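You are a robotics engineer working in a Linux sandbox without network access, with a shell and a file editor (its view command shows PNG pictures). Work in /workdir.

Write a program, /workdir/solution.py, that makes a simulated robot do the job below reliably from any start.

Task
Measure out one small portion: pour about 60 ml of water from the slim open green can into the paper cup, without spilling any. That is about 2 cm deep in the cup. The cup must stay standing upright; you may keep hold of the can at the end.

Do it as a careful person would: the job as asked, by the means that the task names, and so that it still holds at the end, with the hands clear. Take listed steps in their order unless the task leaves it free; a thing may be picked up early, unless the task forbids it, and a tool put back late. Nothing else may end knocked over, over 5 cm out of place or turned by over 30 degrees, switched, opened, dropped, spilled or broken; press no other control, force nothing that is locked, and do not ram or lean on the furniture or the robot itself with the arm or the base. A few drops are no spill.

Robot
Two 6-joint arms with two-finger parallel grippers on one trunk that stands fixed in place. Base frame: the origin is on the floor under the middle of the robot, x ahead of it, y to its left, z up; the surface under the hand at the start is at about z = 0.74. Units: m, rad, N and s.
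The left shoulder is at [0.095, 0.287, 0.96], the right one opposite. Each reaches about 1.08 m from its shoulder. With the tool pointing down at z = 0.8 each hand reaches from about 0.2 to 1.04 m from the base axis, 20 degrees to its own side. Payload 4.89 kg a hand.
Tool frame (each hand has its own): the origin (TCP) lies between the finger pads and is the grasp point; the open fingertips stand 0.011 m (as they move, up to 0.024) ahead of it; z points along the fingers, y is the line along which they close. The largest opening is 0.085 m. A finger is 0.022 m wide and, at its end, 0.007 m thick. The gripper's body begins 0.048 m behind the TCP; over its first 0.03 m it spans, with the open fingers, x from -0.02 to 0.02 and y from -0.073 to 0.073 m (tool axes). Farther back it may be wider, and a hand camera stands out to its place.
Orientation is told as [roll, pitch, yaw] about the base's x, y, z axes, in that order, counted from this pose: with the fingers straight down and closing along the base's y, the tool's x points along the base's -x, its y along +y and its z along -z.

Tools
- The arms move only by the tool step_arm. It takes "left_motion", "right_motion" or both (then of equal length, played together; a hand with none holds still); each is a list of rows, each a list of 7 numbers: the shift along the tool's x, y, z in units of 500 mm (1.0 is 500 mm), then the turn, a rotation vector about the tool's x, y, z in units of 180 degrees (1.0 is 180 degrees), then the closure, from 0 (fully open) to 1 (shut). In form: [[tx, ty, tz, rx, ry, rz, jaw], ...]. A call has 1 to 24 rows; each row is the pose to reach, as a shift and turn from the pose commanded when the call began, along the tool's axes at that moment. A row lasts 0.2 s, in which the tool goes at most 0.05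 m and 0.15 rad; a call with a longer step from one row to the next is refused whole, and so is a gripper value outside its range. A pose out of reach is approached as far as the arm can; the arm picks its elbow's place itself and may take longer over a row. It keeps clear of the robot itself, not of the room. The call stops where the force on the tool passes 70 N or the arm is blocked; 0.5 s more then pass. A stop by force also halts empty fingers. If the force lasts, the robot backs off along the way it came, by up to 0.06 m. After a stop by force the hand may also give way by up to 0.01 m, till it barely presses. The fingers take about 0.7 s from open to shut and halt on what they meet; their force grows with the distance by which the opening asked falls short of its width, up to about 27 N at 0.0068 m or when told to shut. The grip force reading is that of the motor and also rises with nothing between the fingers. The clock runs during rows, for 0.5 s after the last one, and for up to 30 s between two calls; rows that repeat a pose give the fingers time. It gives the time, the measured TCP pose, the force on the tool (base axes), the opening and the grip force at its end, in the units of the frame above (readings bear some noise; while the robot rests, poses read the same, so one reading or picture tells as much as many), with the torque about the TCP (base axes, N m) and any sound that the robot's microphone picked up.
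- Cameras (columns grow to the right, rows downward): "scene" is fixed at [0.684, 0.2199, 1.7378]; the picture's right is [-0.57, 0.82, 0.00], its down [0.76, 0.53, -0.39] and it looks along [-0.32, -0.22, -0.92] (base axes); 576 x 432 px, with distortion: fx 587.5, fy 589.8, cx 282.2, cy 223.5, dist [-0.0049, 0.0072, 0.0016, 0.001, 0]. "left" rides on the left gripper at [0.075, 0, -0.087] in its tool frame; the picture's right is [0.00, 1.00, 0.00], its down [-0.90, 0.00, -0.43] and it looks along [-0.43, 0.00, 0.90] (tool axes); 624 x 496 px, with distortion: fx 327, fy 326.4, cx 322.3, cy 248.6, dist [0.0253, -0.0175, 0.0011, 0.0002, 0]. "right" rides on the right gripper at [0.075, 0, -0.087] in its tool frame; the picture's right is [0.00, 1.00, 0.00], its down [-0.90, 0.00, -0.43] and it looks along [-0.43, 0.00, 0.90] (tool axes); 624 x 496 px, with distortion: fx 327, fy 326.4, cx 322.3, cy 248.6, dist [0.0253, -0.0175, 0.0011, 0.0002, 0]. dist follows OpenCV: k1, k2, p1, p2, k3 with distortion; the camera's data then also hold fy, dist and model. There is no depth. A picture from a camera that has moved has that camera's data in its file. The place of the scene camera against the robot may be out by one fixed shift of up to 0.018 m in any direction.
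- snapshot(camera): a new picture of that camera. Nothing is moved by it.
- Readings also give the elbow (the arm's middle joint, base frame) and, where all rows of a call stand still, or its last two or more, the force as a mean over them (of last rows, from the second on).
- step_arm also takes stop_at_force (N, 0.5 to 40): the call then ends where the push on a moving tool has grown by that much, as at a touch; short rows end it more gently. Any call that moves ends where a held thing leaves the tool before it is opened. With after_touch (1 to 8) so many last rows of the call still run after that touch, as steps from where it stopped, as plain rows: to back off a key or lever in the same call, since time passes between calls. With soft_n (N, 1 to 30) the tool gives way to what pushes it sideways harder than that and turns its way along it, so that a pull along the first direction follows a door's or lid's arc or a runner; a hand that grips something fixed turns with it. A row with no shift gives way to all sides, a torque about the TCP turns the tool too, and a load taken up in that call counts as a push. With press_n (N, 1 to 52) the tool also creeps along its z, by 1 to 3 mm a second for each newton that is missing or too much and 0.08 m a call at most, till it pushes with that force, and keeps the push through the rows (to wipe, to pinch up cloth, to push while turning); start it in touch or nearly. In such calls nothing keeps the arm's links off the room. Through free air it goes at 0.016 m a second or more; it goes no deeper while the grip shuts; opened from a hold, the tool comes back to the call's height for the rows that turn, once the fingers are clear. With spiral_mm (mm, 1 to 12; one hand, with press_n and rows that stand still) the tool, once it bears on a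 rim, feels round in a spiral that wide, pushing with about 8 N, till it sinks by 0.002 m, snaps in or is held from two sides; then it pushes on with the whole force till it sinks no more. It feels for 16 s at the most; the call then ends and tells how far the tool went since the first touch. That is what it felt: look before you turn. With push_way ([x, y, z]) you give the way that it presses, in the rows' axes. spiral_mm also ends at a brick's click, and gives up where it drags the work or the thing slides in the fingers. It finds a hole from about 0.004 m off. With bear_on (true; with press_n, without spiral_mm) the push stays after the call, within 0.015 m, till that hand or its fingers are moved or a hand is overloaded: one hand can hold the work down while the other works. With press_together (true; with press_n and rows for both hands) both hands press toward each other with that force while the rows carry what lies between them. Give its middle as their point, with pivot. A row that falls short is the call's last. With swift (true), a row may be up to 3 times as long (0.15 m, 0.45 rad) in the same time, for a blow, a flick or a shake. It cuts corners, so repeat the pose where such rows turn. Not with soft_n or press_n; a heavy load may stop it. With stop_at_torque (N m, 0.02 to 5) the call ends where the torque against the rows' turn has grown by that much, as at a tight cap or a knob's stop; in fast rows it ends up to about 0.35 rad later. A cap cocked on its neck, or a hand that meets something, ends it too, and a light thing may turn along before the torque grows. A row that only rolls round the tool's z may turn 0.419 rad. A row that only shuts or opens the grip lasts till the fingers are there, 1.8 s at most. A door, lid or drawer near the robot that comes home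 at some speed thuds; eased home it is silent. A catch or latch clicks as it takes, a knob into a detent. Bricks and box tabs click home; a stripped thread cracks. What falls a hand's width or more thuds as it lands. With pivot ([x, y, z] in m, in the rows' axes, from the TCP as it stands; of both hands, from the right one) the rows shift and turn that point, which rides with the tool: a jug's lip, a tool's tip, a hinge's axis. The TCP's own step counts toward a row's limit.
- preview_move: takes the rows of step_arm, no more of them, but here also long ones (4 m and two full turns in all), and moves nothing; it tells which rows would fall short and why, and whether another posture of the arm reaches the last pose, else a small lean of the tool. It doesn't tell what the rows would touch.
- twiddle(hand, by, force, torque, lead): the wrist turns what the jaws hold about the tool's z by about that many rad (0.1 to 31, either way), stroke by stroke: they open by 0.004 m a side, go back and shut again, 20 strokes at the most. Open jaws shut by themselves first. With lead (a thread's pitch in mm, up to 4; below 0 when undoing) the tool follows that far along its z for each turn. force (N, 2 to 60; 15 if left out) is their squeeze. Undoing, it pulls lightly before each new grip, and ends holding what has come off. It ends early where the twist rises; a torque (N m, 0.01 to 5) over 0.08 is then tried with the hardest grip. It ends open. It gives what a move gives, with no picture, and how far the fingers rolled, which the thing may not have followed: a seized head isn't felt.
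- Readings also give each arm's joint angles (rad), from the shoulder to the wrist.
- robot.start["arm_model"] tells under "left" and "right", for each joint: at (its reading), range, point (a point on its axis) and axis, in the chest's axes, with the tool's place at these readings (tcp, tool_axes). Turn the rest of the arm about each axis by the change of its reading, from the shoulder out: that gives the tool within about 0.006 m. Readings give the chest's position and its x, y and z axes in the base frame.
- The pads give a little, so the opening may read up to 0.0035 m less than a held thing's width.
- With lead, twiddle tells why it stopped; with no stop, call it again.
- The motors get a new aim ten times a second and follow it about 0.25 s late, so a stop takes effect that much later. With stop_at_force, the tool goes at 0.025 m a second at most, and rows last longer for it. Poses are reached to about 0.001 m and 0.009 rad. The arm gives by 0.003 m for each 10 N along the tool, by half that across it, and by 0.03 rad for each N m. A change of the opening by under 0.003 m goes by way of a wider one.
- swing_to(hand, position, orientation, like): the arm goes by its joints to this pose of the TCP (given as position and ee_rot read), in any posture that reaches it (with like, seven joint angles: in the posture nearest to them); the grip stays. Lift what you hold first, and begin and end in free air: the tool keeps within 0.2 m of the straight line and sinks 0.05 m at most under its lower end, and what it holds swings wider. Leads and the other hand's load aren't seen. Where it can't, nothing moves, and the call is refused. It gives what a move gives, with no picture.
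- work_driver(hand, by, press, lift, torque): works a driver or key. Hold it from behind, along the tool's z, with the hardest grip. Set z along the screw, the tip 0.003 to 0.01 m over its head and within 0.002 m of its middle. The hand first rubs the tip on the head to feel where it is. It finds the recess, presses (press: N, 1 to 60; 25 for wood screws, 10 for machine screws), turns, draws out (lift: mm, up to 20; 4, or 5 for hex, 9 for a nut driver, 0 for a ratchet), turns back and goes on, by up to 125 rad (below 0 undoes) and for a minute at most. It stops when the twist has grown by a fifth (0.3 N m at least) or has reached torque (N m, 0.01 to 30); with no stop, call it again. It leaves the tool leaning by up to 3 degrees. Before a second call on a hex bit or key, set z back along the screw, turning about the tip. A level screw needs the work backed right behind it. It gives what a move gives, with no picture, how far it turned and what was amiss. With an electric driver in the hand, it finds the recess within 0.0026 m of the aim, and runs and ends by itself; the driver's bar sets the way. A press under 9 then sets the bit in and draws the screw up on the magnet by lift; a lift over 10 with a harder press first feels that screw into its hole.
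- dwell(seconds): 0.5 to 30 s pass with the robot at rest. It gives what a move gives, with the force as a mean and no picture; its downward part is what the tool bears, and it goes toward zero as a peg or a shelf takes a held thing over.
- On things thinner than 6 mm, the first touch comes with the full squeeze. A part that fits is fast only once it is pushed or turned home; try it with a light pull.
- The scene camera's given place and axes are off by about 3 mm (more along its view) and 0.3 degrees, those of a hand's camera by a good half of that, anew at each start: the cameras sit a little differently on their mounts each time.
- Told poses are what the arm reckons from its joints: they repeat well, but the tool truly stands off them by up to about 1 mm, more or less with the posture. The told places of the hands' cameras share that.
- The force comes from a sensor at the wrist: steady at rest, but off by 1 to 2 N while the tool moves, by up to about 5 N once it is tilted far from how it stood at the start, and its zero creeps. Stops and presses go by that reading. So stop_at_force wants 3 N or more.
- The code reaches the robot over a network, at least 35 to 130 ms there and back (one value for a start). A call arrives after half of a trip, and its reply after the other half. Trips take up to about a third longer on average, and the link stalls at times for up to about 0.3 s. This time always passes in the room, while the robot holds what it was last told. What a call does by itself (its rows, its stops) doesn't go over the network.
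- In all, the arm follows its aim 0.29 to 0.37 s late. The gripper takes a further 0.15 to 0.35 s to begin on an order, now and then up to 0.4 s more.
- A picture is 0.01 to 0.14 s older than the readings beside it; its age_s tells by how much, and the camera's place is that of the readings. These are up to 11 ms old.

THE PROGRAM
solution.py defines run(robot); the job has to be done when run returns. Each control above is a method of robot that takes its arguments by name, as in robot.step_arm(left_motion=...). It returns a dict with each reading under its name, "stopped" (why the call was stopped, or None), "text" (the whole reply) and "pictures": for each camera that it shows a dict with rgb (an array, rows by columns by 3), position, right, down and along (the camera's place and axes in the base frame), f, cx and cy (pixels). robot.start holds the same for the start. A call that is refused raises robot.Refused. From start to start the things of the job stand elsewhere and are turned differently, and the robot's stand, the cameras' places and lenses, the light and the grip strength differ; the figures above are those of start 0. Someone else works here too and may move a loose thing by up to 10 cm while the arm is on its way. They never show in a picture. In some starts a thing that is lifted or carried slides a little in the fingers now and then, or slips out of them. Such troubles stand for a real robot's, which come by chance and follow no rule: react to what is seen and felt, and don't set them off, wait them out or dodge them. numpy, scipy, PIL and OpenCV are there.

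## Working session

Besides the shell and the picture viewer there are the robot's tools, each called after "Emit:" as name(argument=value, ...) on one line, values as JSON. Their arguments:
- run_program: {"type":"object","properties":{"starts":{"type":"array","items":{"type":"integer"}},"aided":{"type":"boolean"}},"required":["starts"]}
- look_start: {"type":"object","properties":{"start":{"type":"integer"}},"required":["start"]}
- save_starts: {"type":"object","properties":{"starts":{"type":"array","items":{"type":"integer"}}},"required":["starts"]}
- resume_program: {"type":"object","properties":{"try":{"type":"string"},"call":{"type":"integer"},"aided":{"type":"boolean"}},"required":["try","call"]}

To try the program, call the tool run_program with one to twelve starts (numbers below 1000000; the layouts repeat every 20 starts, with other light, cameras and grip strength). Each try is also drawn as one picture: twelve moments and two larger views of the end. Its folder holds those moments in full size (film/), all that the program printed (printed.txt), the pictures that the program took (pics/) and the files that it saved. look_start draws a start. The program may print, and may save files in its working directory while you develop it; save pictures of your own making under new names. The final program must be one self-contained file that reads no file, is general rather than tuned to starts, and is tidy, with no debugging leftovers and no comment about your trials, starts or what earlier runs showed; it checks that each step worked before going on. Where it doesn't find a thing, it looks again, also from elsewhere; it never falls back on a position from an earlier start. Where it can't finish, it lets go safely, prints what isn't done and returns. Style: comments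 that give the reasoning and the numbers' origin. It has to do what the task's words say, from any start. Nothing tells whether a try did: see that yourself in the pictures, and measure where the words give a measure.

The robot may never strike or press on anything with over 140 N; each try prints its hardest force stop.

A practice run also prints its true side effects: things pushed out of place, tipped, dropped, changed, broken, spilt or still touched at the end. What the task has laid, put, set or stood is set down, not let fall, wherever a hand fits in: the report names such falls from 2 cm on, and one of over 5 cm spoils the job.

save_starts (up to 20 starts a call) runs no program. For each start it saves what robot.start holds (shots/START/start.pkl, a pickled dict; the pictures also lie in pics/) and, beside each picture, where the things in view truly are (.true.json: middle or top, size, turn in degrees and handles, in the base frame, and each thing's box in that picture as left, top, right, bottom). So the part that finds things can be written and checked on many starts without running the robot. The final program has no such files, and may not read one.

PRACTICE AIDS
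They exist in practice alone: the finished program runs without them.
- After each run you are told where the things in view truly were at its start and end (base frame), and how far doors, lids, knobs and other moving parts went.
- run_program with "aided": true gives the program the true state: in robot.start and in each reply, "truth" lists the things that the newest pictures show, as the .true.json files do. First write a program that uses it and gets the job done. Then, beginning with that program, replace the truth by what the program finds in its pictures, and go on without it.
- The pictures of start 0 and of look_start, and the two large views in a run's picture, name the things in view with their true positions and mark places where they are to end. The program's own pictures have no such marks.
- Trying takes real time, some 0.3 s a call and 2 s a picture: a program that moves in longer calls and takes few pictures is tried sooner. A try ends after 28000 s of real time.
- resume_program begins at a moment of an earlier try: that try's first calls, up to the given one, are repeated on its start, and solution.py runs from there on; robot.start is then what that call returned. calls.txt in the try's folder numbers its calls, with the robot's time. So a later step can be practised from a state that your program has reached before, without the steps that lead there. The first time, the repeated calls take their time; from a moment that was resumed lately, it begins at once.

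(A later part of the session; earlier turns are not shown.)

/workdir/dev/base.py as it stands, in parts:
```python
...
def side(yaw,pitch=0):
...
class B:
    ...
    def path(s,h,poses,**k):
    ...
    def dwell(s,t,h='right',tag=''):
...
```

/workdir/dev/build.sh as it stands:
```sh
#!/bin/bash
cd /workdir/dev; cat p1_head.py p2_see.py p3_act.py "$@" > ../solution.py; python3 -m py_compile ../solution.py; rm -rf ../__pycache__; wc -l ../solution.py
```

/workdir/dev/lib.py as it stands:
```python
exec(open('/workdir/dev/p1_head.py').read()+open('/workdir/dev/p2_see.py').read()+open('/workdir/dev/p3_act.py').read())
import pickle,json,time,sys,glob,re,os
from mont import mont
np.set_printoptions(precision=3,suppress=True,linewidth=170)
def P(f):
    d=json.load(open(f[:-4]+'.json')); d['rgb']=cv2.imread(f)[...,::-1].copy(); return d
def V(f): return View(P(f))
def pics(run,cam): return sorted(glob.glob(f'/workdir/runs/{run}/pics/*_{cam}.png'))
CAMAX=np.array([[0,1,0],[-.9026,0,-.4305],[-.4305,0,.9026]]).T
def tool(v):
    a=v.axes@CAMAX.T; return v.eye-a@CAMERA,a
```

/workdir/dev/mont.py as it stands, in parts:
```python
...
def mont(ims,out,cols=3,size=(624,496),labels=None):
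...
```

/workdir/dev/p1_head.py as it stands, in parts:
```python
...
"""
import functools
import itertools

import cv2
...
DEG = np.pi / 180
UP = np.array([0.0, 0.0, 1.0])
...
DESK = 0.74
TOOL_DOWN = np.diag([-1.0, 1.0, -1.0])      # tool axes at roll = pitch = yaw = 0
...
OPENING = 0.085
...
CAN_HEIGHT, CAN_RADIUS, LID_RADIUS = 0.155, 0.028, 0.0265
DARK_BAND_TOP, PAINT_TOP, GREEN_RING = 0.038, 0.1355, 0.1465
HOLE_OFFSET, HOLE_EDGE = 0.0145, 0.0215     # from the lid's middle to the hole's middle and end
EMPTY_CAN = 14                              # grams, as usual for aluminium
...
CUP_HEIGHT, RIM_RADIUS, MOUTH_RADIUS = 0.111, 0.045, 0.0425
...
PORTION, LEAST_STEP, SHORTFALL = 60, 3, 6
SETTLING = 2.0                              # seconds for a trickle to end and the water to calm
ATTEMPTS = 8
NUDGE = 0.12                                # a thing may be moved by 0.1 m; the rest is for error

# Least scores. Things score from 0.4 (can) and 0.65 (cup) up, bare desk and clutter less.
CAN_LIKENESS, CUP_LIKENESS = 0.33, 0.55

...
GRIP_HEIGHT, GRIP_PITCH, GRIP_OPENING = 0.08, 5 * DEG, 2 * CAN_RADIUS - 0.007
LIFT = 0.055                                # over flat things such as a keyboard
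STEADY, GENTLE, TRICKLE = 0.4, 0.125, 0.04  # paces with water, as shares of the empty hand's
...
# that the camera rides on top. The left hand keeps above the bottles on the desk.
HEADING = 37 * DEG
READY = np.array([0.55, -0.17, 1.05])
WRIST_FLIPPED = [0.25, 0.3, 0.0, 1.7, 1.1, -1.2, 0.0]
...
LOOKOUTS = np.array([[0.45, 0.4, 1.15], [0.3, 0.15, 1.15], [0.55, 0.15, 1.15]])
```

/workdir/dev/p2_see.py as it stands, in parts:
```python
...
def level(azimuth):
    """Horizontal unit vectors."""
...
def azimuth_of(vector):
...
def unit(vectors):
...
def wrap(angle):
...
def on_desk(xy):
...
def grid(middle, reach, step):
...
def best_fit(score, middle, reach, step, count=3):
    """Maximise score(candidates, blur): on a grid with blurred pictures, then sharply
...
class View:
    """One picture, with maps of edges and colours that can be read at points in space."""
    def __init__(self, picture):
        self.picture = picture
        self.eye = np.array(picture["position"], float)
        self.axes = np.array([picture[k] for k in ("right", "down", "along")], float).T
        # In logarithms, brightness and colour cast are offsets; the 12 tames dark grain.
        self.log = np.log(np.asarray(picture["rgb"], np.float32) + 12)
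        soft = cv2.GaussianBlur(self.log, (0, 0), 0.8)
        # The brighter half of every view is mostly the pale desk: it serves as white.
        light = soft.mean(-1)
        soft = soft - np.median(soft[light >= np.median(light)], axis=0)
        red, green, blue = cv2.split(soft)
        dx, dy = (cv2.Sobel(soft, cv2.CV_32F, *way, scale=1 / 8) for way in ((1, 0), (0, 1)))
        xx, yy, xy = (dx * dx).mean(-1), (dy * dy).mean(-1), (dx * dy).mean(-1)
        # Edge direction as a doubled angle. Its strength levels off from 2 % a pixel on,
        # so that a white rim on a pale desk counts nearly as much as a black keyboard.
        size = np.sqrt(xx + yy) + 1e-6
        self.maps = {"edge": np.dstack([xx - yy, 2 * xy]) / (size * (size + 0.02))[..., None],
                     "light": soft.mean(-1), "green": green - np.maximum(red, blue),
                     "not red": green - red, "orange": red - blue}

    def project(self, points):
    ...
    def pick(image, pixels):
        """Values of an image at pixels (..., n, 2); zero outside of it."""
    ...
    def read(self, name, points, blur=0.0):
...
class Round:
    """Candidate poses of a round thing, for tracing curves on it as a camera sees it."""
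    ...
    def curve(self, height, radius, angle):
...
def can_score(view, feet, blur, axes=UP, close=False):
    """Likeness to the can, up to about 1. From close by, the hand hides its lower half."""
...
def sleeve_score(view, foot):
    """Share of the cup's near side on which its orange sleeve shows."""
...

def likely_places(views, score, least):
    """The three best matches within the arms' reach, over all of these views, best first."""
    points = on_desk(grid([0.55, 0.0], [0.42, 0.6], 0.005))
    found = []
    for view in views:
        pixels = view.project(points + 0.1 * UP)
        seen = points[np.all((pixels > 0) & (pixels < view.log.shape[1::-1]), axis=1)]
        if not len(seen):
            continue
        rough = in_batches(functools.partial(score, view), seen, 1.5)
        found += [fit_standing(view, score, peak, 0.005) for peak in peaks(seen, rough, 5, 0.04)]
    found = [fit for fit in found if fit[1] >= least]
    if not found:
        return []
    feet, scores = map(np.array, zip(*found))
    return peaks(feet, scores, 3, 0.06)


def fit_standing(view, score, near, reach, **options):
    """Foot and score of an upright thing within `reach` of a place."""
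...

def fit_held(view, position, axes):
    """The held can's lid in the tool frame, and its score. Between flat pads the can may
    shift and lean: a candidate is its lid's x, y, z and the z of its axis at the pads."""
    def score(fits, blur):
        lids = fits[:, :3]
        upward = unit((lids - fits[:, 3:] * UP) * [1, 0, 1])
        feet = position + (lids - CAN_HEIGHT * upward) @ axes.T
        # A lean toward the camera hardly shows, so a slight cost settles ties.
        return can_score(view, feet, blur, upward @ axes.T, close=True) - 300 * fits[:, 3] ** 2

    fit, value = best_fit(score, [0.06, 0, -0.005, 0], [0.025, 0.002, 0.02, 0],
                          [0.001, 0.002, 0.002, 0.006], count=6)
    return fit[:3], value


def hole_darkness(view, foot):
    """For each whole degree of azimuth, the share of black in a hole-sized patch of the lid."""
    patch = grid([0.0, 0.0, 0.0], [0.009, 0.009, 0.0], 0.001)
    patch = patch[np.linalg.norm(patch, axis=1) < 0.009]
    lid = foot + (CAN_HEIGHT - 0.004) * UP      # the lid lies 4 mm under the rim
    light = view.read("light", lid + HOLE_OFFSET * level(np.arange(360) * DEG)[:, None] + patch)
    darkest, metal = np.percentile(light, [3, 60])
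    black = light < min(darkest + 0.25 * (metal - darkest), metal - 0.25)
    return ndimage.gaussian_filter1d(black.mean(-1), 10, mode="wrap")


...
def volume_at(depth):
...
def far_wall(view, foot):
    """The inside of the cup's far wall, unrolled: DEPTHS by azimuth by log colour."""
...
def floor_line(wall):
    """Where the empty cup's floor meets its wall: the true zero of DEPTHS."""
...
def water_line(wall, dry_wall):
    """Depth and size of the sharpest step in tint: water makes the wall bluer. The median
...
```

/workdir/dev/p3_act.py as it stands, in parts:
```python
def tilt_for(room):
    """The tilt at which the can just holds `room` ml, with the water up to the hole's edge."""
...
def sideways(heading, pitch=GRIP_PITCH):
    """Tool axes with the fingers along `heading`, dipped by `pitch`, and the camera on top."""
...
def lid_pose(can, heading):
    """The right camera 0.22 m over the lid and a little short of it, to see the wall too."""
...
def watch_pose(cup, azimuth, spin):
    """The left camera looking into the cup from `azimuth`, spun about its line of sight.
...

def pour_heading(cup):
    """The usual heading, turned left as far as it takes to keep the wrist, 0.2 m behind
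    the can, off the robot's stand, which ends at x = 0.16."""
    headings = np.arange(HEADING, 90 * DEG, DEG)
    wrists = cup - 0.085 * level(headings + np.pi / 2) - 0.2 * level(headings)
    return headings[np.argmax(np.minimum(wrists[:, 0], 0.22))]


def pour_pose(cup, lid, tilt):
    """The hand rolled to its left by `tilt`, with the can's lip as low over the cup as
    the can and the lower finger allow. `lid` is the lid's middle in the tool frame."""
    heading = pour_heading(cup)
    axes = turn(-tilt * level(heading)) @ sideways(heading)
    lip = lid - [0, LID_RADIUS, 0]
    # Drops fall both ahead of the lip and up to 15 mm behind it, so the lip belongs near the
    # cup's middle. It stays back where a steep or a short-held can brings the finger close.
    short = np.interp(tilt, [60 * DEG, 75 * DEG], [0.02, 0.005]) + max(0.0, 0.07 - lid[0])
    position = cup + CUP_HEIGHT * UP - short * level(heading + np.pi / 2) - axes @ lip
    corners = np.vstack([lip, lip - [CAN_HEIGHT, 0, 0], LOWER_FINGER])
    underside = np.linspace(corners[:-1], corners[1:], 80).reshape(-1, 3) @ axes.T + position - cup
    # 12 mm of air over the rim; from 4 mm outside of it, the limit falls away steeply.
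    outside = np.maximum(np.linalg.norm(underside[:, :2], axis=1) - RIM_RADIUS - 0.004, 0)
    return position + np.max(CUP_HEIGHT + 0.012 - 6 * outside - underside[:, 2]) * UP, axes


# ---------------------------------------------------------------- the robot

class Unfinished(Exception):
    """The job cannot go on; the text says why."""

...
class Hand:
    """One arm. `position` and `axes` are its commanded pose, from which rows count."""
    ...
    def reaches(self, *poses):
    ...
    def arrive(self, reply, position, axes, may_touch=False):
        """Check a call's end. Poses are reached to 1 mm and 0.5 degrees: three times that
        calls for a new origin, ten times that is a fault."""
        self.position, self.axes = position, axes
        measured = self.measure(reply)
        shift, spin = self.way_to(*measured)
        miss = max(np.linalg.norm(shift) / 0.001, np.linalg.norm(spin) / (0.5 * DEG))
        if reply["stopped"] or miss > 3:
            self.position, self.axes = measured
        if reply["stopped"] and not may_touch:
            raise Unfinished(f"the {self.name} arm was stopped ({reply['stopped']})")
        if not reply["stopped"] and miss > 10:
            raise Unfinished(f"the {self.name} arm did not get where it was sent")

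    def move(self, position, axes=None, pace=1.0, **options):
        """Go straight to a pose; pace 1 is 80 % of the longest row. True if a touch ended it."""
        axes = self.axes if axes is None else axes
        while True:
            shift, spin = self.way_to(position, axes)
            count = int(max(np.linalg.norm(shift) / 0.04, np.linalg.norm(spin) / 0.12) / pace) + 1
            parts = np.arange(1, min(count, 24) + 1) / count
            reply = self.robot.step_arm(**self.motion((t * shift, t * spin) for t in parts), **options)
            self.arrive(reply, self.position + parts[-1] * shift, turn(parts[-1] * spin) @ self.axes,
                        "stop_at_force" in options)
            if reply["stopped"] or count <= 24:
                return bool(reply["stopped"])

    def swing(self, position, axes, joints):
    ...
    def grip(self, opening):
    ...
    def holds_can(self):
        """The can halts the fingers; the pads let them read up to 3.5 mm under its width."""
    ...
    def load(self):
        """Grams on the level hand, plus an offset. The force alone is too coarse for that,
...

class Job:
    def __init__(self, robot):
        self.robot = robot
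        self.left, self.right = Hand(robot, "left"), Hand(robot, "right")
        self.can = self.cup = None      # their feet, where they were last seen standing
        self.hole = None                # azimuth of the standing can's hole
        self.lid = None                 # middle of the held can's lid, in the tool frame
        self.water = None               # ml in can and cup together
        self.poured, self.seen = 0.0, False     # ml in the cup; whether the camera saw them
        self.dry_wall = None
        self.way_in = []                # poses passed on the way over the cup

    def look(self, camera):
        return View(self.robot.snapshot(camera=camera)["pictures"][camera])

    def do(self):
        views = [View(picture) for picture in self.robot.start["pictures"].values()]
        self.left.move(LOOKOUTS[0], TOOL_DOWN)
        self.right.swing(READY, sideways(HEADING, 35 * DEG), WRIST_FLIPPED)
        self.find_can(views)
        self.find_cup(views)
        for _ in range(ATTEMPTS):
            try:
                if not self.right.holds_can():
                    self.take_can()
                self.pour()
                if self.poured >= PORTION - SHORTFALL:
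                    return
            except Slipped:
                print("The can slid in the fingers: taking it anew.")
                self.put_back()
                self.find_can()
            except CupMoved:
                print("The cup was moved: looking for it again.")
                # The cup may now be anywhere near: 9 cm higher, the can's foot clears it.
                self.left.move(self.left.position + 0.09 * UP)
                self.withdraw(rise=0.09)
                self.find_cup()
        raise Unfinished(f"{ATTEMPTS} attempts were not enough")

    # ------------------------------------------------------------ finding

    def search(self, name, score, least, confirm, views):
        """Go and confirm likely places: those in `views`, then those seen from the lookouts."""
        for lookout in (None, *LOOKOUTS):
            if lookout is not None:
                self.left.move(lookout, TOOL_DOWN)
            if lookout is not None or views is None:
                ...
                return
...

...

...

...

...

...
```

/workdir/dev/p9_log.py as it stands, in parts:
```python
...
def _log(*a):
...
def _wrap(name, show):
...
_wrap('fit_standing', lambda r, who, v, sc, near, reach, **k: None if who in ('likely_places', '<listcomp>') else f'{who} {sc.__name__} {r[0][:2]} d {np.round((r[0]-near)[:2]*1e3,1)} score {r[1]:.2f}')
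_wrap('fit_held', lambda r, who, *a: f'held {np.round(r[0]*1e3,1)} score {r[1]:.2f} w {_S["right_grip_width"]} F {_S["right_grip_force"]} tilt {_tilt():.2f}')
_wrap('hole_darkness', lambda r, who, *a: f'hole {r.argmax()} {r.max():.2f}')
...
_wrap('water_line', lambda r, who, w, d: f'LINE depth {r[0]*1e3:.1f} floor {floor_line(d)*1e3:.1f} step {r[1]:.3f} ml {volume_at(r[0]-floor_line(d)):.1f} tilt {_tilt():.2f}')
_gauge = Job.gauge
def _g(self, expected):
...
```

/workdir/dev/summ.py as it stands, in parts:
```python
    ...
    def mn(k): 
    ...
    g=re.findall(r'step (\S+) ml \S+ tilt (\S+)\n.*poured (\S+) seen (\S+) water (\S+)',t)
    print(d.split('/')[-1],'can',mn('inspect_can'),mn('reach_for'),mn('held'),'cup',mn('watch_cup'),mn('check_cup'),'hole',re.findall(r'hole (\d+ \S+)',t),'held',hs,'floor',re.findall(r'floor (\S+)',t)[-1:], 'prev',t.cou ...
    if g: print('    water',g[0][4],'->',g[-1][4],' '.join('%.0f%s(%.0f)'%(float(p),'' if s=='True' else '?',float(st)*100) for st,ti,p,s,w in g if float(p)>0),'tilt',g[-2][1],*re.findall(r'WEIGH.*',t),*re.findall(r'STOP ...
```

View /workdir/pics/m.png

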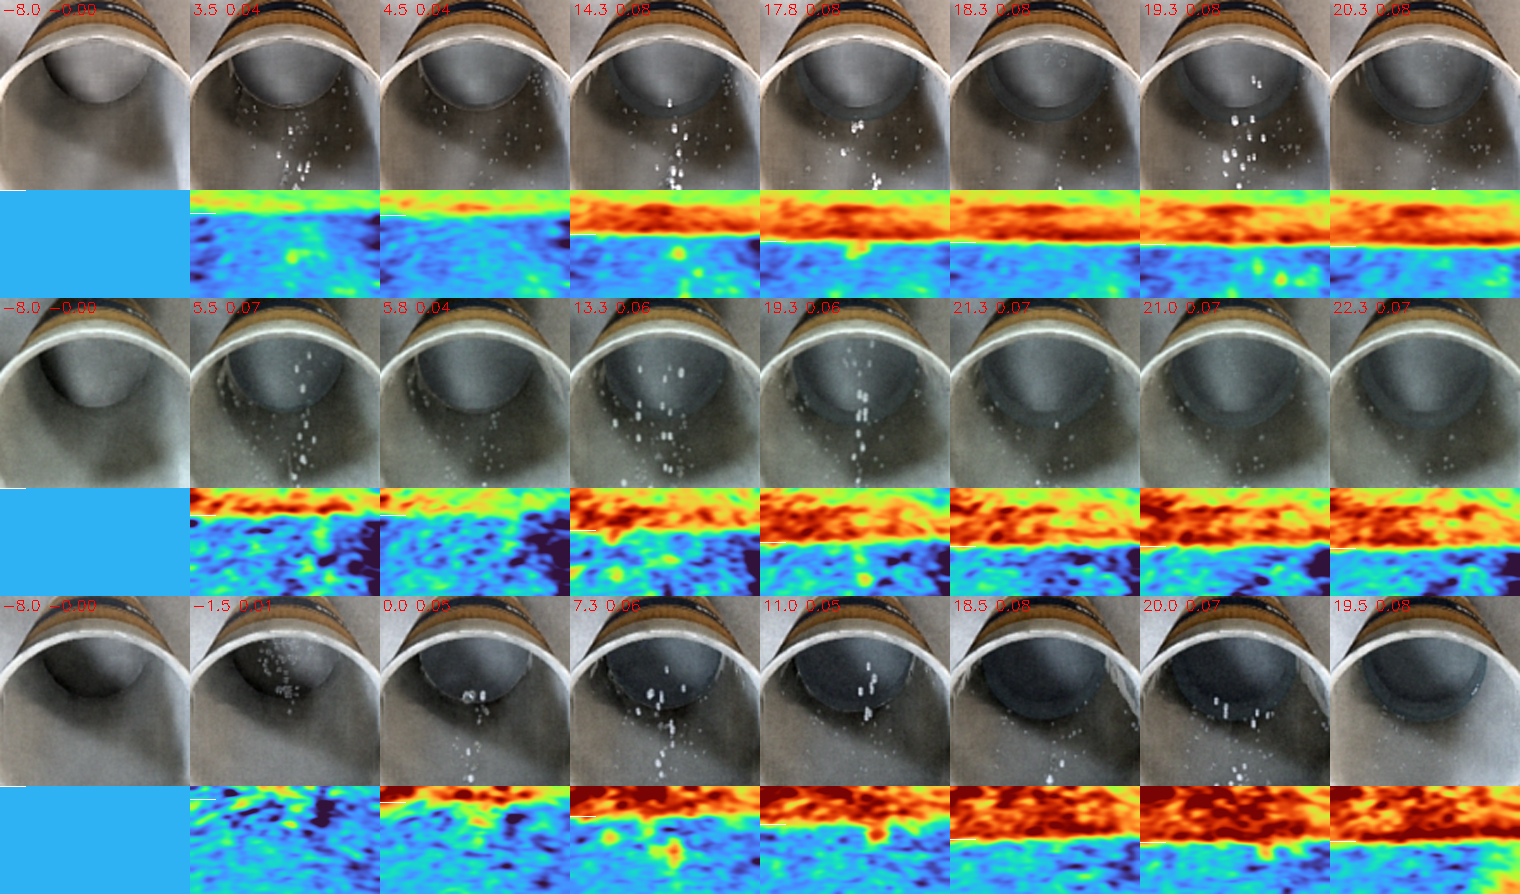

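```bash
cd /workdir/dev; python3 - <<'E'
s=open('p2_see.py').read()
a=s.index('def fit_held('); b=s.index('def hole_darkness(')
s=s[:a]+'''def fit_at_hand(view, hand, near, reach):
    """Tool-frame place and score of the lid of a can that is in or just before the fingers.
    Height is fitted too: this close, the camera mount's error of 2 mm is many pixels."""
    def score(fits, blur):
        pitch = fits[:, 3]              # between flat pads the can may lean one way only
        upward = np.column_stack([np.cos(pitch), 0 * pitch, -np.sin(pitch)]) @ hand.axes.T
        feet = hand.position + fits[:, :3] @ hand.axes.T - CAN_HEIGHT * upward
        # A lean toward the camera hardly shows, so a slight cost settles ties.
        return can_score(view, feet, blur, upward, close=True) - 3 * (pitch - GRIP_PITCH) ** 2

    fit, value = best_fit(score, [*near, GRIP_PITCH], [*reach, 0],
                          [0.001, 0.002, 0.002, 3 * DEG], count=5)
    return fit[:3], value


def bare_desk(views, points):
    """Which points of the desk's plane show in any view as the pale, colourless desk."""
    return np.any([(view.read("light", points) > -0.5) & (view.read("seen", points) == 1)
                   & (np.abs(view.read("orange", points)) < 0.2) for view in views], axis=0)


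'''+s[b:]
s=s.replace('''"not red": green - red, "orange": red - blue}''','''"not red": green - red, "orange": red - blue, "seen": np.ones_like(red)}''')
open('p2_see.py','w').write(s)
E
cat > t_near.py <<'E'
from lib import *
import types
def hand(v): p,a=tool(v); return types.SimpleNamespace(position=p,axes=a)
for run in sys.argv[1:]:
  for r in sorted(glob.glob(f'../runs/{run}')):
    r=os.path.basename(r); o=[]; can=None; held=False; n=0; t0=time.time()
    for f in pics(r,'right')[1:]:
        v=V(f); h=hand(v); pitch=np.arcsin(-h.axes[2,2])/DEG
        if pitch>25:
            guess=on_desk(v.eye+.11*unit(h.axes[:,2]*[1,1,0])); can,s=fit_standing(v,can_score,guess,.03); d=hole_darkness(v,can); k=d.argmax(); held=False
            o.append('\n   H%d %.2f/%.2f'%(k,d.max(),np.roll(d,-k)[70:-70].max())); n+=1
            if n>3: break
        elif pitch>10 or (h.position[2]>.94): continue
        elif h.position[2]<.83 and not held:
            e=(can+CAN_HEIGHT*UP-h.position)@h.axes; x,s=fit_at_hand(v,h,e,[.004,.006,.008]); o.append('a%.0f,%.0f,%.0f:%.0f'%(*((x-e)*1e3),s*100))
            o[-1]+='(%.0f)'%(100*max(fit_at_hand(v,h,e+d,[.004,.006,.008])[1] for d in ([0,.03,0],[0,0,.04])))
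        else:
            held+=1
            if held in(1,2,4,6,9):
                x,s=fit_at_hand(v,h,[.05,0,0],[.035,.002,.024]); o.append('%.0f/%.0f:%.0f'%(x[0]*1e3,x[2]*1e3,s*100))
    print(r,*o)
E
(python3 t_near.py '009_start1' '009_start1[2-7]' > /tmp/a.txt &  python3 t_near.py '009_start[3469]' 009_start19 '008*' > /tmp/b.txt; wait); cat /tmp/a.txt /tmp/b.txt
```

```text
009_start1 
   H135 0.66/0.04 a1,0,-2:78(72) a2,0,-2:77(53) a1,0,-1:68(51) 76/-18:64 76/-19:64 76/-20:63 
   H137 0.45/0.02 a1,0,-1:77(70) a2,0,-2:78(54) a1,-1,0:66(54) 27/-11:60
009_start12 
   H135 0.67/0.04 a-1,1,-1:77(70) a-1,1,0:77(52) a-1,0,1:69(48) 74/-7:72 73/-8:70 73/-9:69 73/-9:69 73/-9:69
009_start13 
   H130 0.69/0.06 a3,2,-6:83(55) 
   H133 0.67/0.04 a3,1,-5:81(63) a3,2,-5:78(53) 
   H132 0.69/0.06 a3,2,-5:80(60) 
   H131 0.69/0.05
009_start14 
   H135 0.65/0.04 
   H134 0.66/0.03 a2,-0,-5:76(57) a3,0,-5:76(51) 
   H128 0.65/0.04 a2,1,-1:72(62) a2,1,-1:73(53) 
   H132 0.64/0.04
009_start17 
   H136 0.43/0.01 a2,1,-4:76(66) a2,1,-2:76(52) a2,1,-4:67(48) 34/-16:63 
   H133 0.40/0.01 a1,3,6:73(66) a2,2,-2:78(51) a2,2,-3:65(49) 76/-20:67 76/-18:70 76/-20:70 76/-19:60 
   H140 0.40/0.01 
   H133 0.80/0.07
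009_start3 
   H134 0.64/0.05 a-0,2,-0:75(64) a-1,1,-1:78(43) a-1,1,0:68(47) 74/-9:74 74/-9:71 74/-9:73 74/-10:67 74/-9:67
009_start4 
   H137 0.56/0.01 a-1,0,1:78(72) a-1,0,2:79(66) a-2,-0,2:70(51) 74/-3:70 20/6:61
009_start6 
   H136 0.64/0.04 a-1,1,1:75(69) a-1,1,1:76(65) a-1,0,2:68(52) 74/-6:70 74/-5:69 74/-6:64 74/-7:68 74/-6:65
009_start9 
   H135 0.68/0.06 a1,0,-3:73(65) a1,1,-4:76(52) a1,0,-3:65(47) 37/-6:70 
   H132 0.73/0.05 a1,-0,-3:78(64) a0,0,-1:75(54) a1,0,-3:67(47) 21/-10:57 
   H131 0.45/0.01 
   H133 0.44/0.01
009_start19 
   H137 0.61/0.02 a-2,1,1:75(69) a-2,1,1:78(50) a-2,0,2:67(52) 74/1:69 74/0:71 74/-0:69 73/0:64 73/0:64
008_start0 
   H133 0.69/0.03 a0,1,-1:77(66) a1,1,-1:77(43) a0,0,-1:68(51) 75/-12:71 75/-12:69 75/-12:75 75/-12:68 75/-12:66
008_start2 
   H135 0.70/0.05 a0,0,-3:77(69) a-1,0,2:74(51) a0,-0,-2:69(50) 75/-10:69 75/-10:71 74/-13:75 74/-13:68 74/-13:67
```

```bash
cd /workdir/dev; cat > t_bare.py <<'E'
from lib import *
ims=[]
for r in ['009_start1','009_start3','009_start6','009_start12','009_start14','009_start17','009_start19','008_start2']:
    vs=[V(pics(r,c)[0]) for c in ('scene','left','right')]+[V(pics(r,'right')[1])]
    g=on_desk(grid([.5,.05],[.35,.4],.0025)).reshape(281,321,3)
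    b=bare_desk(vs,g); im=View.pick(vs[0].picture['rgb'][...,::-1].copy(),vs[0].project(g)); im[b]=im[b]*[.6,1,.6]
    ims.append(im[::-1,::-1].copy())
mont(ims,'../pics/m.png',4,(380,333))
import itertools
for r in sorted(glob.glob('../runs/00[5689]_*')):
    r=os.path.basename(r); o=[]
    for f in pics(r,'left')[1:][::4][:4]:
        v=V(f); p,a=tool(v)
        if p[2]>1.1: continue
        s=v.axes@unit(CAMAX.T@np.array([np.sin(5.5*DEG)*-1,0,np.cos(5.5*DEG)])); guess=on_desk(v.eye+s*(.796-v.eye[2])/s[2])
        foot,sc=fit_standing(v,cup_score,guess,.06,close=True); c=Round(v,foot[None])
        L=np.max([v.read('light',c.curve(CUP_HEIGHT,q,c.FULL))[0] for q in (.043,.044,.045)],0)
        o.append('%.2f/%.1f/%.2f'%(sc,sleeve_score(v,foot),np.sort(L)[2]))
    print(r,*o,end=' || ')
E
python3 t_bare.py
```

```text
005_start1 0.78/1.0/-0.08 0.79/1.0/0.00 0.79/1.0/0.01 0.74/1.0/-0.04 || 005_start14 0.71/1.0/-0.04 0.69/1.0/-1.13 0.68/1.0/-0.91 0.74/1.0/-0.01 || 006_start1 0.77/1.0/-0.07 0.77/1.0/-0.53 0.73/1.0/-0.88 0.73/1.0/-0.06 || 006_start10 0.79/1.0/0.06 0.73/1.0/-1.34 0.70/1.0/-0.94 0.82/1.0/0.07 || 006_start11 0.75/1.0/0.06 0.75/1.0/-1.16 0.72/1.0/-0.97 0.74/1.0/0.08 || 006_start12 0.79/1.0/-0.06 0.81/1.0/-0.26 0.82/1.0/-0.28 0.75/1.0/-0.04 || 006_start15 0.77/1.0/0.00 0.73/1.0/-0.88 0.69/1.0/-0.92 0.74/1.0/0.06 || 006_start2 0.70/1.0/-0.03 0.82/1.0/-0.08 0.81/1.0/-0.12 0.76/1.0/-0.03 || 006_start3 0.79/1.0/0.02 0.70/1.0/-1.31 0.65/1.0/-0.98 0.73/1.0/-0.05 || 006_start4 0.76/1.0/0.06 0.78/1.0/-0.38 0.74/1.0/-0.55 0.76/1.0/0.03 || 006_start5 0.79/1.0/-0.06 0.76/1.0/-0.95 0.73/1.0/-0.96 0.75/1.0/0.01 || 006_start6 0.74/1.0/0.13 0.75/0.9/-0.55 0.71/0.9/-0.69 0.76/1.0/0.20 || 006_start8 0.70/1.0/0.06 0.70/1.0/-0.91 0.72/1.0/-0.86 0.76/1.0/0.10 || 006_start9 0.70/1.0/0.06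 0.78/1.0/-0.49 0.74/1.0/-0.39 0.74/1.0/0.01 || 008_start0 0.74/1.0/-0.05 0.71/1.0/-0.04 0.73/1.0/-0.33 0.72/1.0/-0.26 || 008_start2 0.71/0.9/-0.04 0.79/0.9/-0.02 0.75/1.0/-0.23 0.73/1.0/-0.24 || 009_start1 0.75/1.0/-0.05 0.76/1.0/-0.07 || 009_start12 0.79/1.0/-0.08 0.76/1.0/-0.06 0.72/1.0/-0.46 0.69/1.0/-0.39 || 009_start13 0.80/1.0/-0.00 0.79/1.0/-0.02 0.79/1.0/0.03 0.79/1.0/-0.00 || 009_start14 0.56/0.4/-0.59 0.64/0.9/-0.49 0.63/0.9/-0.43 0.64/0.9/-0.41 || 009_start17 0.71/1.0/0.11 0.69/1.0/0.07 0.73/1.0/0.13 0.71/1.0/0.12 || 009_start19 0.75/1.0/-0.05 0.68/1.0/-0.02 0.68/1.0/-0.77 0.72/1.0/-0.32 || 009_start3 0.77/1.0/0.00 0.72/1.0/-0.04 0.67/1.0/-0.96 0.67/1.0/-0.35 || 009_start4 0.76/0.9/-0.00 || 009_start6 0.72/0.9/0.02 0.73/0.9/0.05 0.69/0.9/-0.58 0.68/0.9/-0.52 || 009_start9 0.71/1.0/0.06 0.73/1.0/0.06 0.76/1.0/0.05 || 
```

View /workdir/pics/m.png

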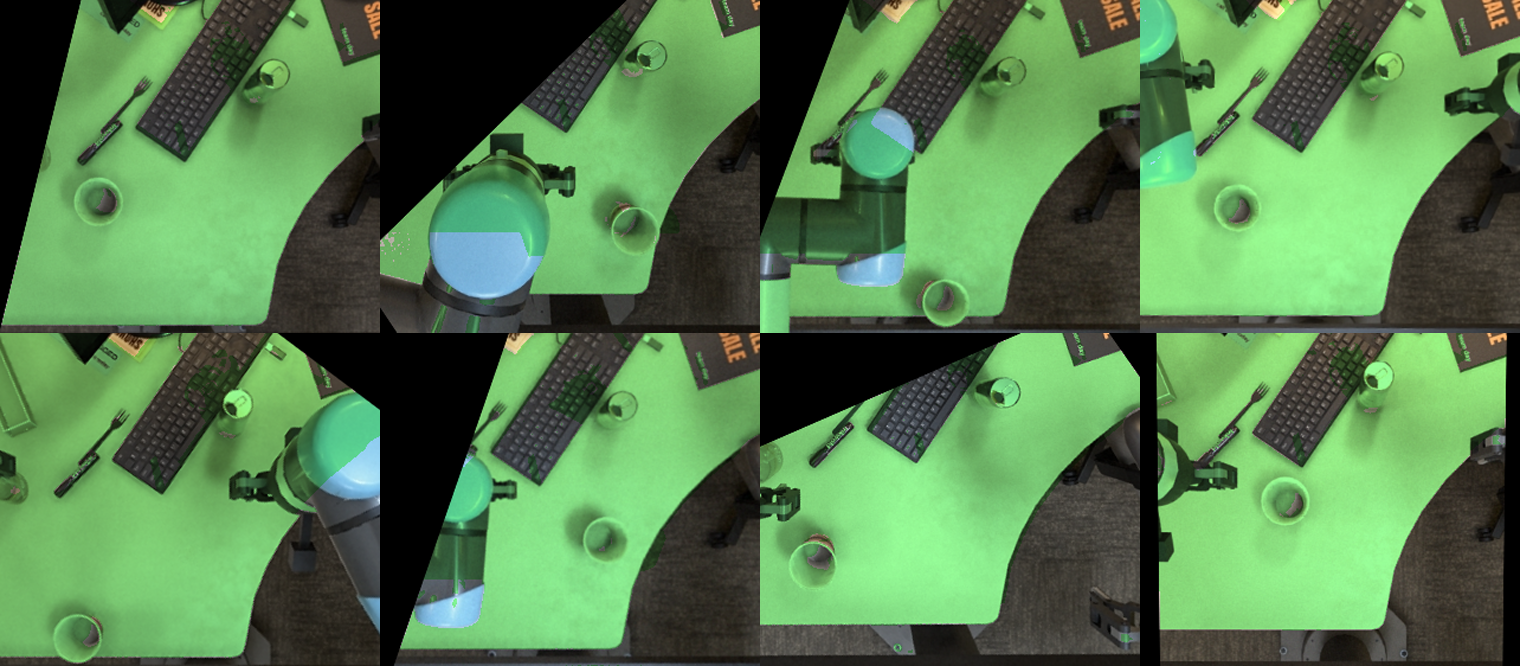

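```bash
cd /workdir/dev; python3 - <<'E'
s=open('p3_act.py').read()
a=s.index('def pour_heading('); b=s.index('def pour_pose(')
s=s[:a]+'''def upright_pose(foot, heading, lid):
    """The hand holding the can upright on `foot`. `lid` is the lid's middle in the tool frame."""
    axes = sideways(heading)
    return foot + CAN_HEIGHT * UP - axes @ lid, axes


'''+s[b:]
s=s.replace('''def pour_pose(cup, lid, tilt):
    """The hand rolled to its left by `tilt`, with the can's lip as low over the cup as
    the can and the lower finger allow. `lid` is the lid's middle in the tool frame."""
    heading = pour_heading(cup)
''','''def pour_pose(cup, heading, lid, tilt):
    """The hand rolled to its left by `tilt`, with the can's lip as low over the cup as
    the can and the lower finger allow."""
''')
s=s.replace('''

# ---------------------------------------------------------------- the robot
''','''

def beside(cup, heading):
    """Where the can starts to roll. The lower finger swings toward the cup as it does, so
    this is 0.1 m short of where the hand pours."""
    return cup - 0.19 * level(heading + np.pi / 2)


def route(start, end, bow):
    """Stages of up to 5 cm from start to end, on a curve that bows to the left by `bow`."""
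    parts = np.linspace(0, 1, int(np.linalg.norm(end - start) / 0.05) + 2)[1:, None]
    aside = np.cross(UP, unit(end - start))
    return start + parts * (end - start) + bow * np.sin(np.pi * parts) * aside


# ---------------------------------------------------------------- the robot
''')
s=s.replace('''        if reply["stopped"] and not may_touch:
''','''        if reply["stopped"] and self.opening < OPENING and not self.holds_can():
            raise Slipped
        if reply["stopped"] and not may_touch:
''')
s=s.replace('''"""Go straight to a pose; pace 1 is 80 % of the longest row. True if a touch ended it."""''','''"""Go straight to a pose; pace 1 is 80 % of the longest row."""''').replace('''                return bool(reply["stopped"])''','''                return''')
s=s[:s.index('class Job:')]+'''class Job:
    def __init__(self, robot):
        self.robot = robot
        self.left, self.right = Hand(robot, "left"), Hand(robot, "right")
        self.overviews = [View(picture) for picture in robot.start["pictures"].values()]
        self.can = self.cup = None      # their feet, where they last stood
        self.hole = None                # azimuth of the standing can's hole
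        self.lid = HELD_LID             # middle of the held can's lid, in the tool frame
        self.heading = None             # of the right hand's fingers while it pours
        self.watching = False           # whether the left camera is over the cup
        self.way_in = []                # poses passed on the way over the cup
        self.dry_wall = None
        self.water = None               # ml in can and cup together
        self.poured, self.seen = 0.0, False     # ml in the cup; whether the camera saw them

    def look(self, camera):
        return View(self.robot.snapshot(camera=camera)["pictures"][camera])

    def do(self):
        self.left.move(LOOKOUTS[0], TOOL_DOWN)
        self.right.swing(READY, sideways(HEADING, 35 * DEG), WRIST_FLIPPED)
        self.overviews.append(self.look("right"))
        for _ in range(ATTEMPTS):
            try:
                self.find_cup()
                if not self.right.holds_can():
                    self.take_can()
                    self.find_cup()     # a search for the can takes the left hand away
                self.pour()
            except Slipped:
                print("The can slid in the fingers; standing it down.")
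                self.put_down()
            except CupMoved:
                print("The cup has moved; looking for it again.")
                # It may now be anywhere near. With 10 cm more, the can's foot clears it.
                self.watching = False
                self.left.move(self.left.position + 0.1 * UP)
                self.withdraw(rise=0.1)
            if self.poured >= PORTION - SHORTFALL:
                self.left.move(LOOKOUTS[0], TOOL_DOWN)
                return
        raise Unfinished(f"{ATTEMPTS} attempts were not enough")

    # ------------------------------------------------------------ finding

    def places(self, score, least, last_seen):
        """Places worth a close look: the last known one, then what the lookouts show."""
        yield from likely_places(self.overviews, score, least) if last_seen is None else [last_seen]
        for lookout in LOOKOUTS:
            self.watching = False
            self.left.move(lookout, TOOL_DOWN)
            views = [self.look(camera) for camera in ("scene", "left", "right")]
            yield from likely_places(views, score, least)

    def find_can(self):
        if not any(map(self.inspect_can, self.places(can_score, CAN_LIKENESS, self.can))):
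            raise Unfinished("no open can was found standing on the desk")

    def find_cup(self):
        if not (self.watching or any(map(self.watch_cup, self.places(cup_score, CUP_LIKENESS, self.cup)))):
            raise Unfinished("no cup was found standing where both hands can get at it")
        self.watching = True

    def inspect_can(self, place):
        """Look down on the lid for the can's place and its hole, if need be from other sides."""
        for heading in HEADING + np.array([0, -15, 15]) * DEG:
            pose = lid_pose(place, heading)
            if not self.right.reaches(pose):
                continue
            self.right.move(*pose)
            view = self.look("right")
            foot, score = fit_standing(view, can_score, place, NUDGE)
            if score < CAN_LIKENESS:
                continue
            darkness = hole_darkness(view, foot)
            # The hole blackens a third of its patch or more, the tab's shadows under a tenth.
            if np.linalg.norm(foot - place) < 0.03 and darkness.max() > 0.2:
                self.can, self.hole = foot, darkness.argmax() * DEG
                return True
            place = foot
        return False

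    def watch_cup(self, place):
        """Centre the left camera on the cup, if possible facing the side that the can comes
        from: the wall under the can is then in sight, and the hands are farthest apart."""
        heading = self.pour_heading(place)
        if heading is None:
            return False
        for aside in np.array([90, 60, 120, 30, 0]) * DEG:
            poses = (watch_pose(place, heading + aside, spin * DEG) for spin in (0, -45, 45, -90, 90))
            ways = ([(position + 0.05 * UP, axes), (position, axes)] for position, axes in poses)
            way = next((way for way in ways if self.left.reaches(*way)), None)
            if way is None:
                continue
            for pose in way:
                self.left.move(*pose)
            view = self.look("left")
            foot, score = fit_standing(view, cup_score, place, NUDGE, close=True)
            if score < CUP_LIKENESS:
                continue
            if np.linalg.norm(foot - place) > 0.025:
                return self.watch_cup(foot)
            # Close to the left shoulder, the arm itself can get into the line of sight.
            if rim_in_sight(view, foot) and sleeve_score(view, foot) > 0.5:
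                self.cup, self.heading = foot, heading
                return True
        return False

    # ------------------------------------------------------------ planning

    def clutter(self, feet, margin):
        """Share of the desk under a can, and `margin` round it, that is not known to be bare."""
        disc = grid([0.0, 0.0, 0.0], [1.0, 1.0, 0.0], 0.2)
        points = feet[:, None] + (CAN_RADIUS + margin) * disc[np.linalg.norm(disc, axis=1) <= 1]
        bare = bare_desk(self.overviews, points)
        if self.can is not None:        # the can hid the desk that it stood on
            bare |= np.linalg.norm(points - self.can, axis=-1) < CAN_RADIUS + 0.005
        return 1 - bare.mean(-1)

    def pour_heading(self, cup):
        """The heading nearest to the usual one that rolls the can over bare desk, not over
        the keyboard or the floor. A tenth of clutter weighs as much as 30 degrees."""
        cost = self.clutter(beside(cup, HEADINGS), 0.015) + 0.2 * np.abs(HEADINGS - HEADING)
        for heading in HEADINGS[np.argsort(cost)]:
            poses = [upright_pose(beside(cup, heading) + LIFT * UP, heading, HELD_LID),
                     pour_pose(cup, heading, HELD_LID, 90 * DEG)]
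            if clears_stand(*poses[1]) and self.right.reaches(*poses):
                return heading
        return None

    def grip_headings(self):
        """Headings on which the hand (0.073 m to each side) and the wrist pass the cup by 2 cm."""
        arm = self.can - np.linspace(0.05, 0.3, 26)[:, None, None] * level(HEADINGS)
        free = np.linalg.norm(arm - self.cup, axis=-1).min(0) > 0.073 + RIM_RADIUS + 0.02
        free &= [clears_stand(self.can, sideways(heading)) for heading in HEADINGS]
        if not free.any():
            raise Unfinished("there is no free way to the can")
        return HEADINGS[free]

    # ------------------------------------------------------------ the can

    def reach_for_can(self, heading):
        """Come down behind the can and put the fingers round it, with a look after each
        stage. False if it is over 1 cm from its place: the open fingers leave 14 mm a side."""
        ahead = level(heading)
        # The first stage clears the can's top; the dip keeps its foot in the picture.
        for height in (CAN_HEIGHT + 0.06, GRIP_HEIGHT + 0.06):
            self.right.move(self.can + height * UP - 0.09 * ahead, sideways(heading, 15 * DEG))
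            foot, score = fit_standing(self.look("right"), can_score, self.can, 0.01)
            if score < CAN_LIKENESS or np.linalg.norm(foot - self.can) > 0.01:
                return False
            self.can = foot
        # The last stage goes 3 mm past the can's axis, as the pads hold best toward the palm.
        for back in (0.09, 0.045, -0.003):
            self.right.move(self.can + GRIP_HEIGHT * UP - back * ahead, sideways(heading), pace=0.5)
            expected = (self.can + CAN_HEIGHT * UP - self.right.position) @ self.right.axes
            lid, score = fit_at_hand(self.look("right"), self.right, expected, [0.004, 0.006, 0.008])
            if score < CLOSE_LIKENESS or np.linalg.norm(lid - expected) > 0.01:
                return False
            self.can = on_desk(self.right.position + self.right.axes @ lid)
        self.lid = lid
        return True

    def take_can(self):
        """End with the can lifted, weighed, and its hole to the hand's left."""
        for _ in range(ATTEMPTS):
            self.find_can()
            headings = self.grip_headings()
            errors = wrap(self.hole - np.pi / 2 - headings)
            heading, error = min(zip(headings, errors), key=lambda pair: abs(pair[1]))
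            if self.reach_for_can(heading):
                empty_hand = self.right.load()
                self.right.grip(GRIP_OPENING)
            if not self.right.holds_can():
                self.let_go()
                continue
            # Up and a little back, away from whatever stands behind the can.
            self.carry(self.right.position + LIFT * UP - 0.015 * level(heading), pace=GENTLE)
            # Up to 15 degrees off, the hole's edge is within 1 mm of its lowest.
            if abs(error) < 15 * DEG:
                if self.water is None:
                    self.water = self.right.load() - empty_hand - EMPTY_CAN
                return
            # No free heading suits the hole: stand the can down turned, and take it anew.
            turned = headings[np.abs(headings - (HEADING - error)).argmin()]
            self.carry(*upright_pose(self.foot(), turned, self.lid))
            self.put_down()
        raise Unfinished("the can could not be taken with its hole to the side")

    def foot(self):
        """Of the can while it is held upright."""
        return self.right.position + self.right.axes @ self.lid - CAN_HEIGHT * UP

    def check_grip(self):
        """Measure where the can sits in the fingers: near where it sat, else anywhere."""
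        if not self.right.holds_can():
            raise Slipped
        view = self.look("right")
        lid, score = fit_at_hand(view, self.right, self.lid, [0.008, 0.002, 0.008])
        if score < CLOSE_LIKENESS:
            lid, score = fit_at_hand(view, self.right, [0.045, 0, 0], [0.04, 0.002, 0.024])
        if score < CLOSE_LIKENESS:
            raise Slipped
        if np.linalg.norm(lid - self.lid) > 0.003:      # less is the fit's own scatter
            self.lid = lid
        # With under 60 mm of can beyond the fingers, they would crowd the cup's rim. The
        # pads end 19 mm ahead of the TCP: half-way there, little is left to hold by.
        if lid[0] < 0.06 or lid[2] + lid[0] * np.tan(GRIP_PITCH) > 0.009:
            raise Slipped

    def carry(self, position, axes=None, pace=STEADY):
        self.right.move(position, axes, pace)
        self.check_grip()

    def withdraw(self, rise=0.0):
        """Retrace the way in: tilt back over the cup, leave it, and turn the can upright."""
        way, self.way_in = self.way_in, []
        for position, axes in way[::-1] or [(self.right.position, self.right.axes)]:
            self.right.move(position + rise * UP, axes, STEADY)

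    def put_down(self):
        """Stand the can on the nearest bare desk, by touch: a poor grip is not for carrying."""
        with contextlib.suppress(Slipped):
            self.withdraw()
            if self.right.holds_can():
                here = on_desk(self.foot())
                spots = on_desk(grid(here[:2], 0.15, 0.005))
                # Leave room for the fingers to open, and to come back, beside the cup.
                spots = spots[np.linalg.norm(spots - self.cup, axis=1) > 0.16]
                spot = spots[np.argmin(np.linalg.norm(spots - here, axis=1) + self.clutter(spots, 0.003))]
                if np.linalg.norm(spot - here) > 0.001:
                    self.right.move(self.right.position + 0.01 * UP, pace=GENTLE)
                    self.right.move(self.right.position + spot - here, pace=GENTLE)
                # 5 N stands well out of the sensor's 2 N of error.
                self.right.move(on_desk(self.right.position) + (GRIP_HEIGHT - 0.008) * UP,
                                pace=GENTLE, stop_at_force=5)
        self.can = on_desk(self.foot())
        self.let_go()

    def let_go(self):
        """Open, and rise with the palm drawn off the can until the fingers clear its top."""
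        self.right.grip(OPENING)
        away = on_desk(self.right.position - 0.02 * self.right.axes[:, 2])
        self.right.move(away + max(CAN_HEIGHT + 0.06, self.right.position[2] - DESK) * UP)

    # ------------------------------------------------------------ pouring

    def check_cup(self):
        """See that the cup stands where it stood, and give its far wall."""
        view = self.look("left")
        foot, score = fit_standing(view, cup_score, self.cup, 0.005, close=True)
        if score < CUP_LIKENESS or np.linalg.norm(foot - self.cup) > 0.005:
            raise CupMoved
        return far_wall(view, self.cup)

    def gauge(self, expected):
        """Read how much is in the cup. `expected` follows from the can's weight and tilt,
        and stands in as long as no water line shows."""
        depth, step = water_line(self.check_cup(), self.dry_wall)
        volume = volume_at(depth - floor_line(self.dry_wall))
        # A dry wall shows steps of up to 2 %. Under 10 ml the line merges with the floor's.
        self.seen = step > 0.03 and volume > 10
        self.poured = volume if self.seen else max(expected, self.poured)

    def bring_over_cup(self):
        """Carry the can low over bare desk, with a look at grip and cup after each stage."""
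        start, height = on_desk(self.foot()), max(self.foot()[2] - DESK, LIFT)
        end = beside(self.cup, self.heading)
        routes = [route(start, end, bow) for bow in (0, 0.025, -0.025, 0.05, -0.05)]
        feet = min(routes, key=lambda feet: self.clutter(feet, 0.015).sum())
        headings = np.linspace(azimuth_of(self.right.axes[:, 2]), self.heading, len(feet) + 1)
        for foot, heading in zip(feet, headings[1:]):
            self.check_cup()
            self.carry(*upright_pose(foot + height * UP, heading, self.lid))
        # With 150 ml of room to spare, no slosh reaches the hole before it is over the cup.
        position, axes = pour_pose(self.cup, self.heading, self.lid, tilt_for(self.water - self.poured + 150))
        for pose in (upright_pose(end + LIFT * UP, self.heading, self.lid),
                     (position + 0.09 * unit(end - self.cup), axes), (position, axes)):
            self.check_cup()
            self.way_in.append(pose)
            self.carry(*pose)

    def tilt_to(self, room, pace):
        self.carry(*pour_pose(self.cup, self.heading, self.lid, tilt_for(room)), pace=pace)

    def pour(self):
        """Tilt in steps, each counted by how much less the can then has room for."""
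        self.bring_over_cup()
        wall = self.check_cup()
        if self.dry_wall is None:
            self.dry_wall = wall
        room = self.water - self.poured + 50            # five times the weighing's error
        self.tilt_to(room, GENTLE)
        running = False
        while self.poured < PORTION - LEAST_STEP / 2:
            if not running:
                # Water cannot be taken back, so a step gives half of what is missing; 10 ml,
                # a degree of tilt, still leaves as a trickle.
                room -= np.clip((PORTION - self.poured) / 2, LEAST_STEP, 10)
                if room < 0:
                    raise Unfinished("the can has run dry")
                self.tilt_to(room, TRICKLE)
            self.robot.dwell(seconds=SETTLING)
            before = self.poured
            self.gauge(self.water - room)
            running = self.seen and self.poured > before + LEAST_STEP
            if running:                 # the can is full to the hole: better than any weighing
                self.water = self.poured + room
        self.withdraw()
        self.gauge(self.poured)
        self.check_grip()

    def give_up(self):
        """Leave the can standing and the hand clear of it, as far as that can be done."""
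        try:
            if self.right.opening < OPENING:
                self.put_down()
            else:
                self.let_go()
        except (Unfinished, self.robot.Refused) as trouble:
            print(f"The right hand could not be cleared: {trouble}.")


def run(robot):
    job = Job(robot)
    try:
        job.do()
    except (Unfinished, robot.Refused) as trouble:
        print(f"Not done: about {job.poured:.0f} of {PORTION} ml are poured, and {trouble}.")
        job.give_up()
        return
    measure = "the water line" if job.seen else "weight and tilt alone; no water line was seen"
    print(f"Poured about {job.poured:.0f} ml, going by {measure}.")
'''
s=s.replace('''def beside(cup''','''def clears_stand(position, axes):
    """Whether the wrist, 0.2 m behind the TCP, keeps 6 cm from the robot's stand (x < 0.16)."""
    return (position - 0.2 * axes[:, 2])[0] > 0.22


def beside(cup''')
open('p3_act.py','w').write(s)

s=open('p2_see.py').read()
s=s.replace('''def likely_places(''','''def rim_in_sight(view, foot):
    """Whether the rim shows all round as pale as the desk, give or take a quarter."""
    cup = Round(view, foot[None])
    ring = cup.curve(CUP_HEIGHT, RIM_RADIUS - np.array([[0], [0.001], [0.002]]), cup.FULL)
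    return np.percentile(view.read("light", ring).max(0), 5) > -0.25


def likely_places(''')
open('p2_see.py','w').write(s)

s=open('p1_head.py').read()
s=s.replace("import functools\nimport itertools\n","import contextlib\nimport functools\n").replace("0.0145, 0.0215    ","0.0145, 0.024     ")
s=s.replace("SETTLING = 2.0                              # seconds for a trickle to end and the water to calm","SETTLING = 1.0                              # seconds for a step's water to reach the cup")
s=s.replace("ATTEMPTS = 8","ATTEMPTS = 12")
s=s.replace('''# Least scores. Things score from 0.4 (can) and 0.65 (cup) up, bare desk and clutter less.
CAN_LIKENESS, CUP_LIKENESS = 0.33, 0.55''','''# Least scores. The can scores from 0.4 up, at the hand from 0.55, and the cup from 0.65.
CAN_LIKENESS, CLOSE_LIKENESS, CUP_LIKENESS = 0.33, 0.48, 0.55''')
s=s.replace("LIFT = 0.055                                # over flat things such as a keyboard","""HELD_LID = (CAN_HEIGHT - GRIP_HEIGHT) * np.array([np.cos(GRIP_PITCH), 0, -np.sin(GRIP_PITCH)])
LIFT = 0.04                                 # low, yet over flat things such as a keyboard""")
s=s.replace("HEADING = 37 * DEG\n","HEADING, HEADINGS = 38 * DEG, np.arange(6, 91, 2) * DEG\n")
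open('p1_head.py','w').write(s)

s=open('p9_log.py').read()
s=s.replace("_wrap('fit_held', lambda r, who, *a: f'held ","_wrap('fit_at_hand', lambda r, who, *a: f'{\"held\" if who==\"check_grip\" else \"near\"} ")
s=s.replace("_gauge = Job.gauge","""_wrap('rim_in_sight', lambda r, *a: f'rim {r}')
_ph = Job.pour_heading
def _p(self, cup):
    r = _ph(self, cup); _log('heading', r and round(r / DEG)); return r
Job.pour_heading = _p
_gauge = Job.gauge""")
open('p9_log.py','w').write(s)
s=open('summ.py').read()
s=s.replace("mn('reach_for'),","mn('reach_for'),mn('near'),").replace("'prev',t.count('preview'))","'prev',t.count('preview'),'head',re.findall(r'heading (\\S+)',t),'norim',t.count('rim False'))").replace("*re.findall(r'STOP.*',t))","*[x[-40:] for x in re.findall(r'STOP[^;]*',t) if 'as was asked' not in x])")
open('summ.py','w').write(s)
E
./build.sh p9_log.py
```

```text
929 ../solution.py
```

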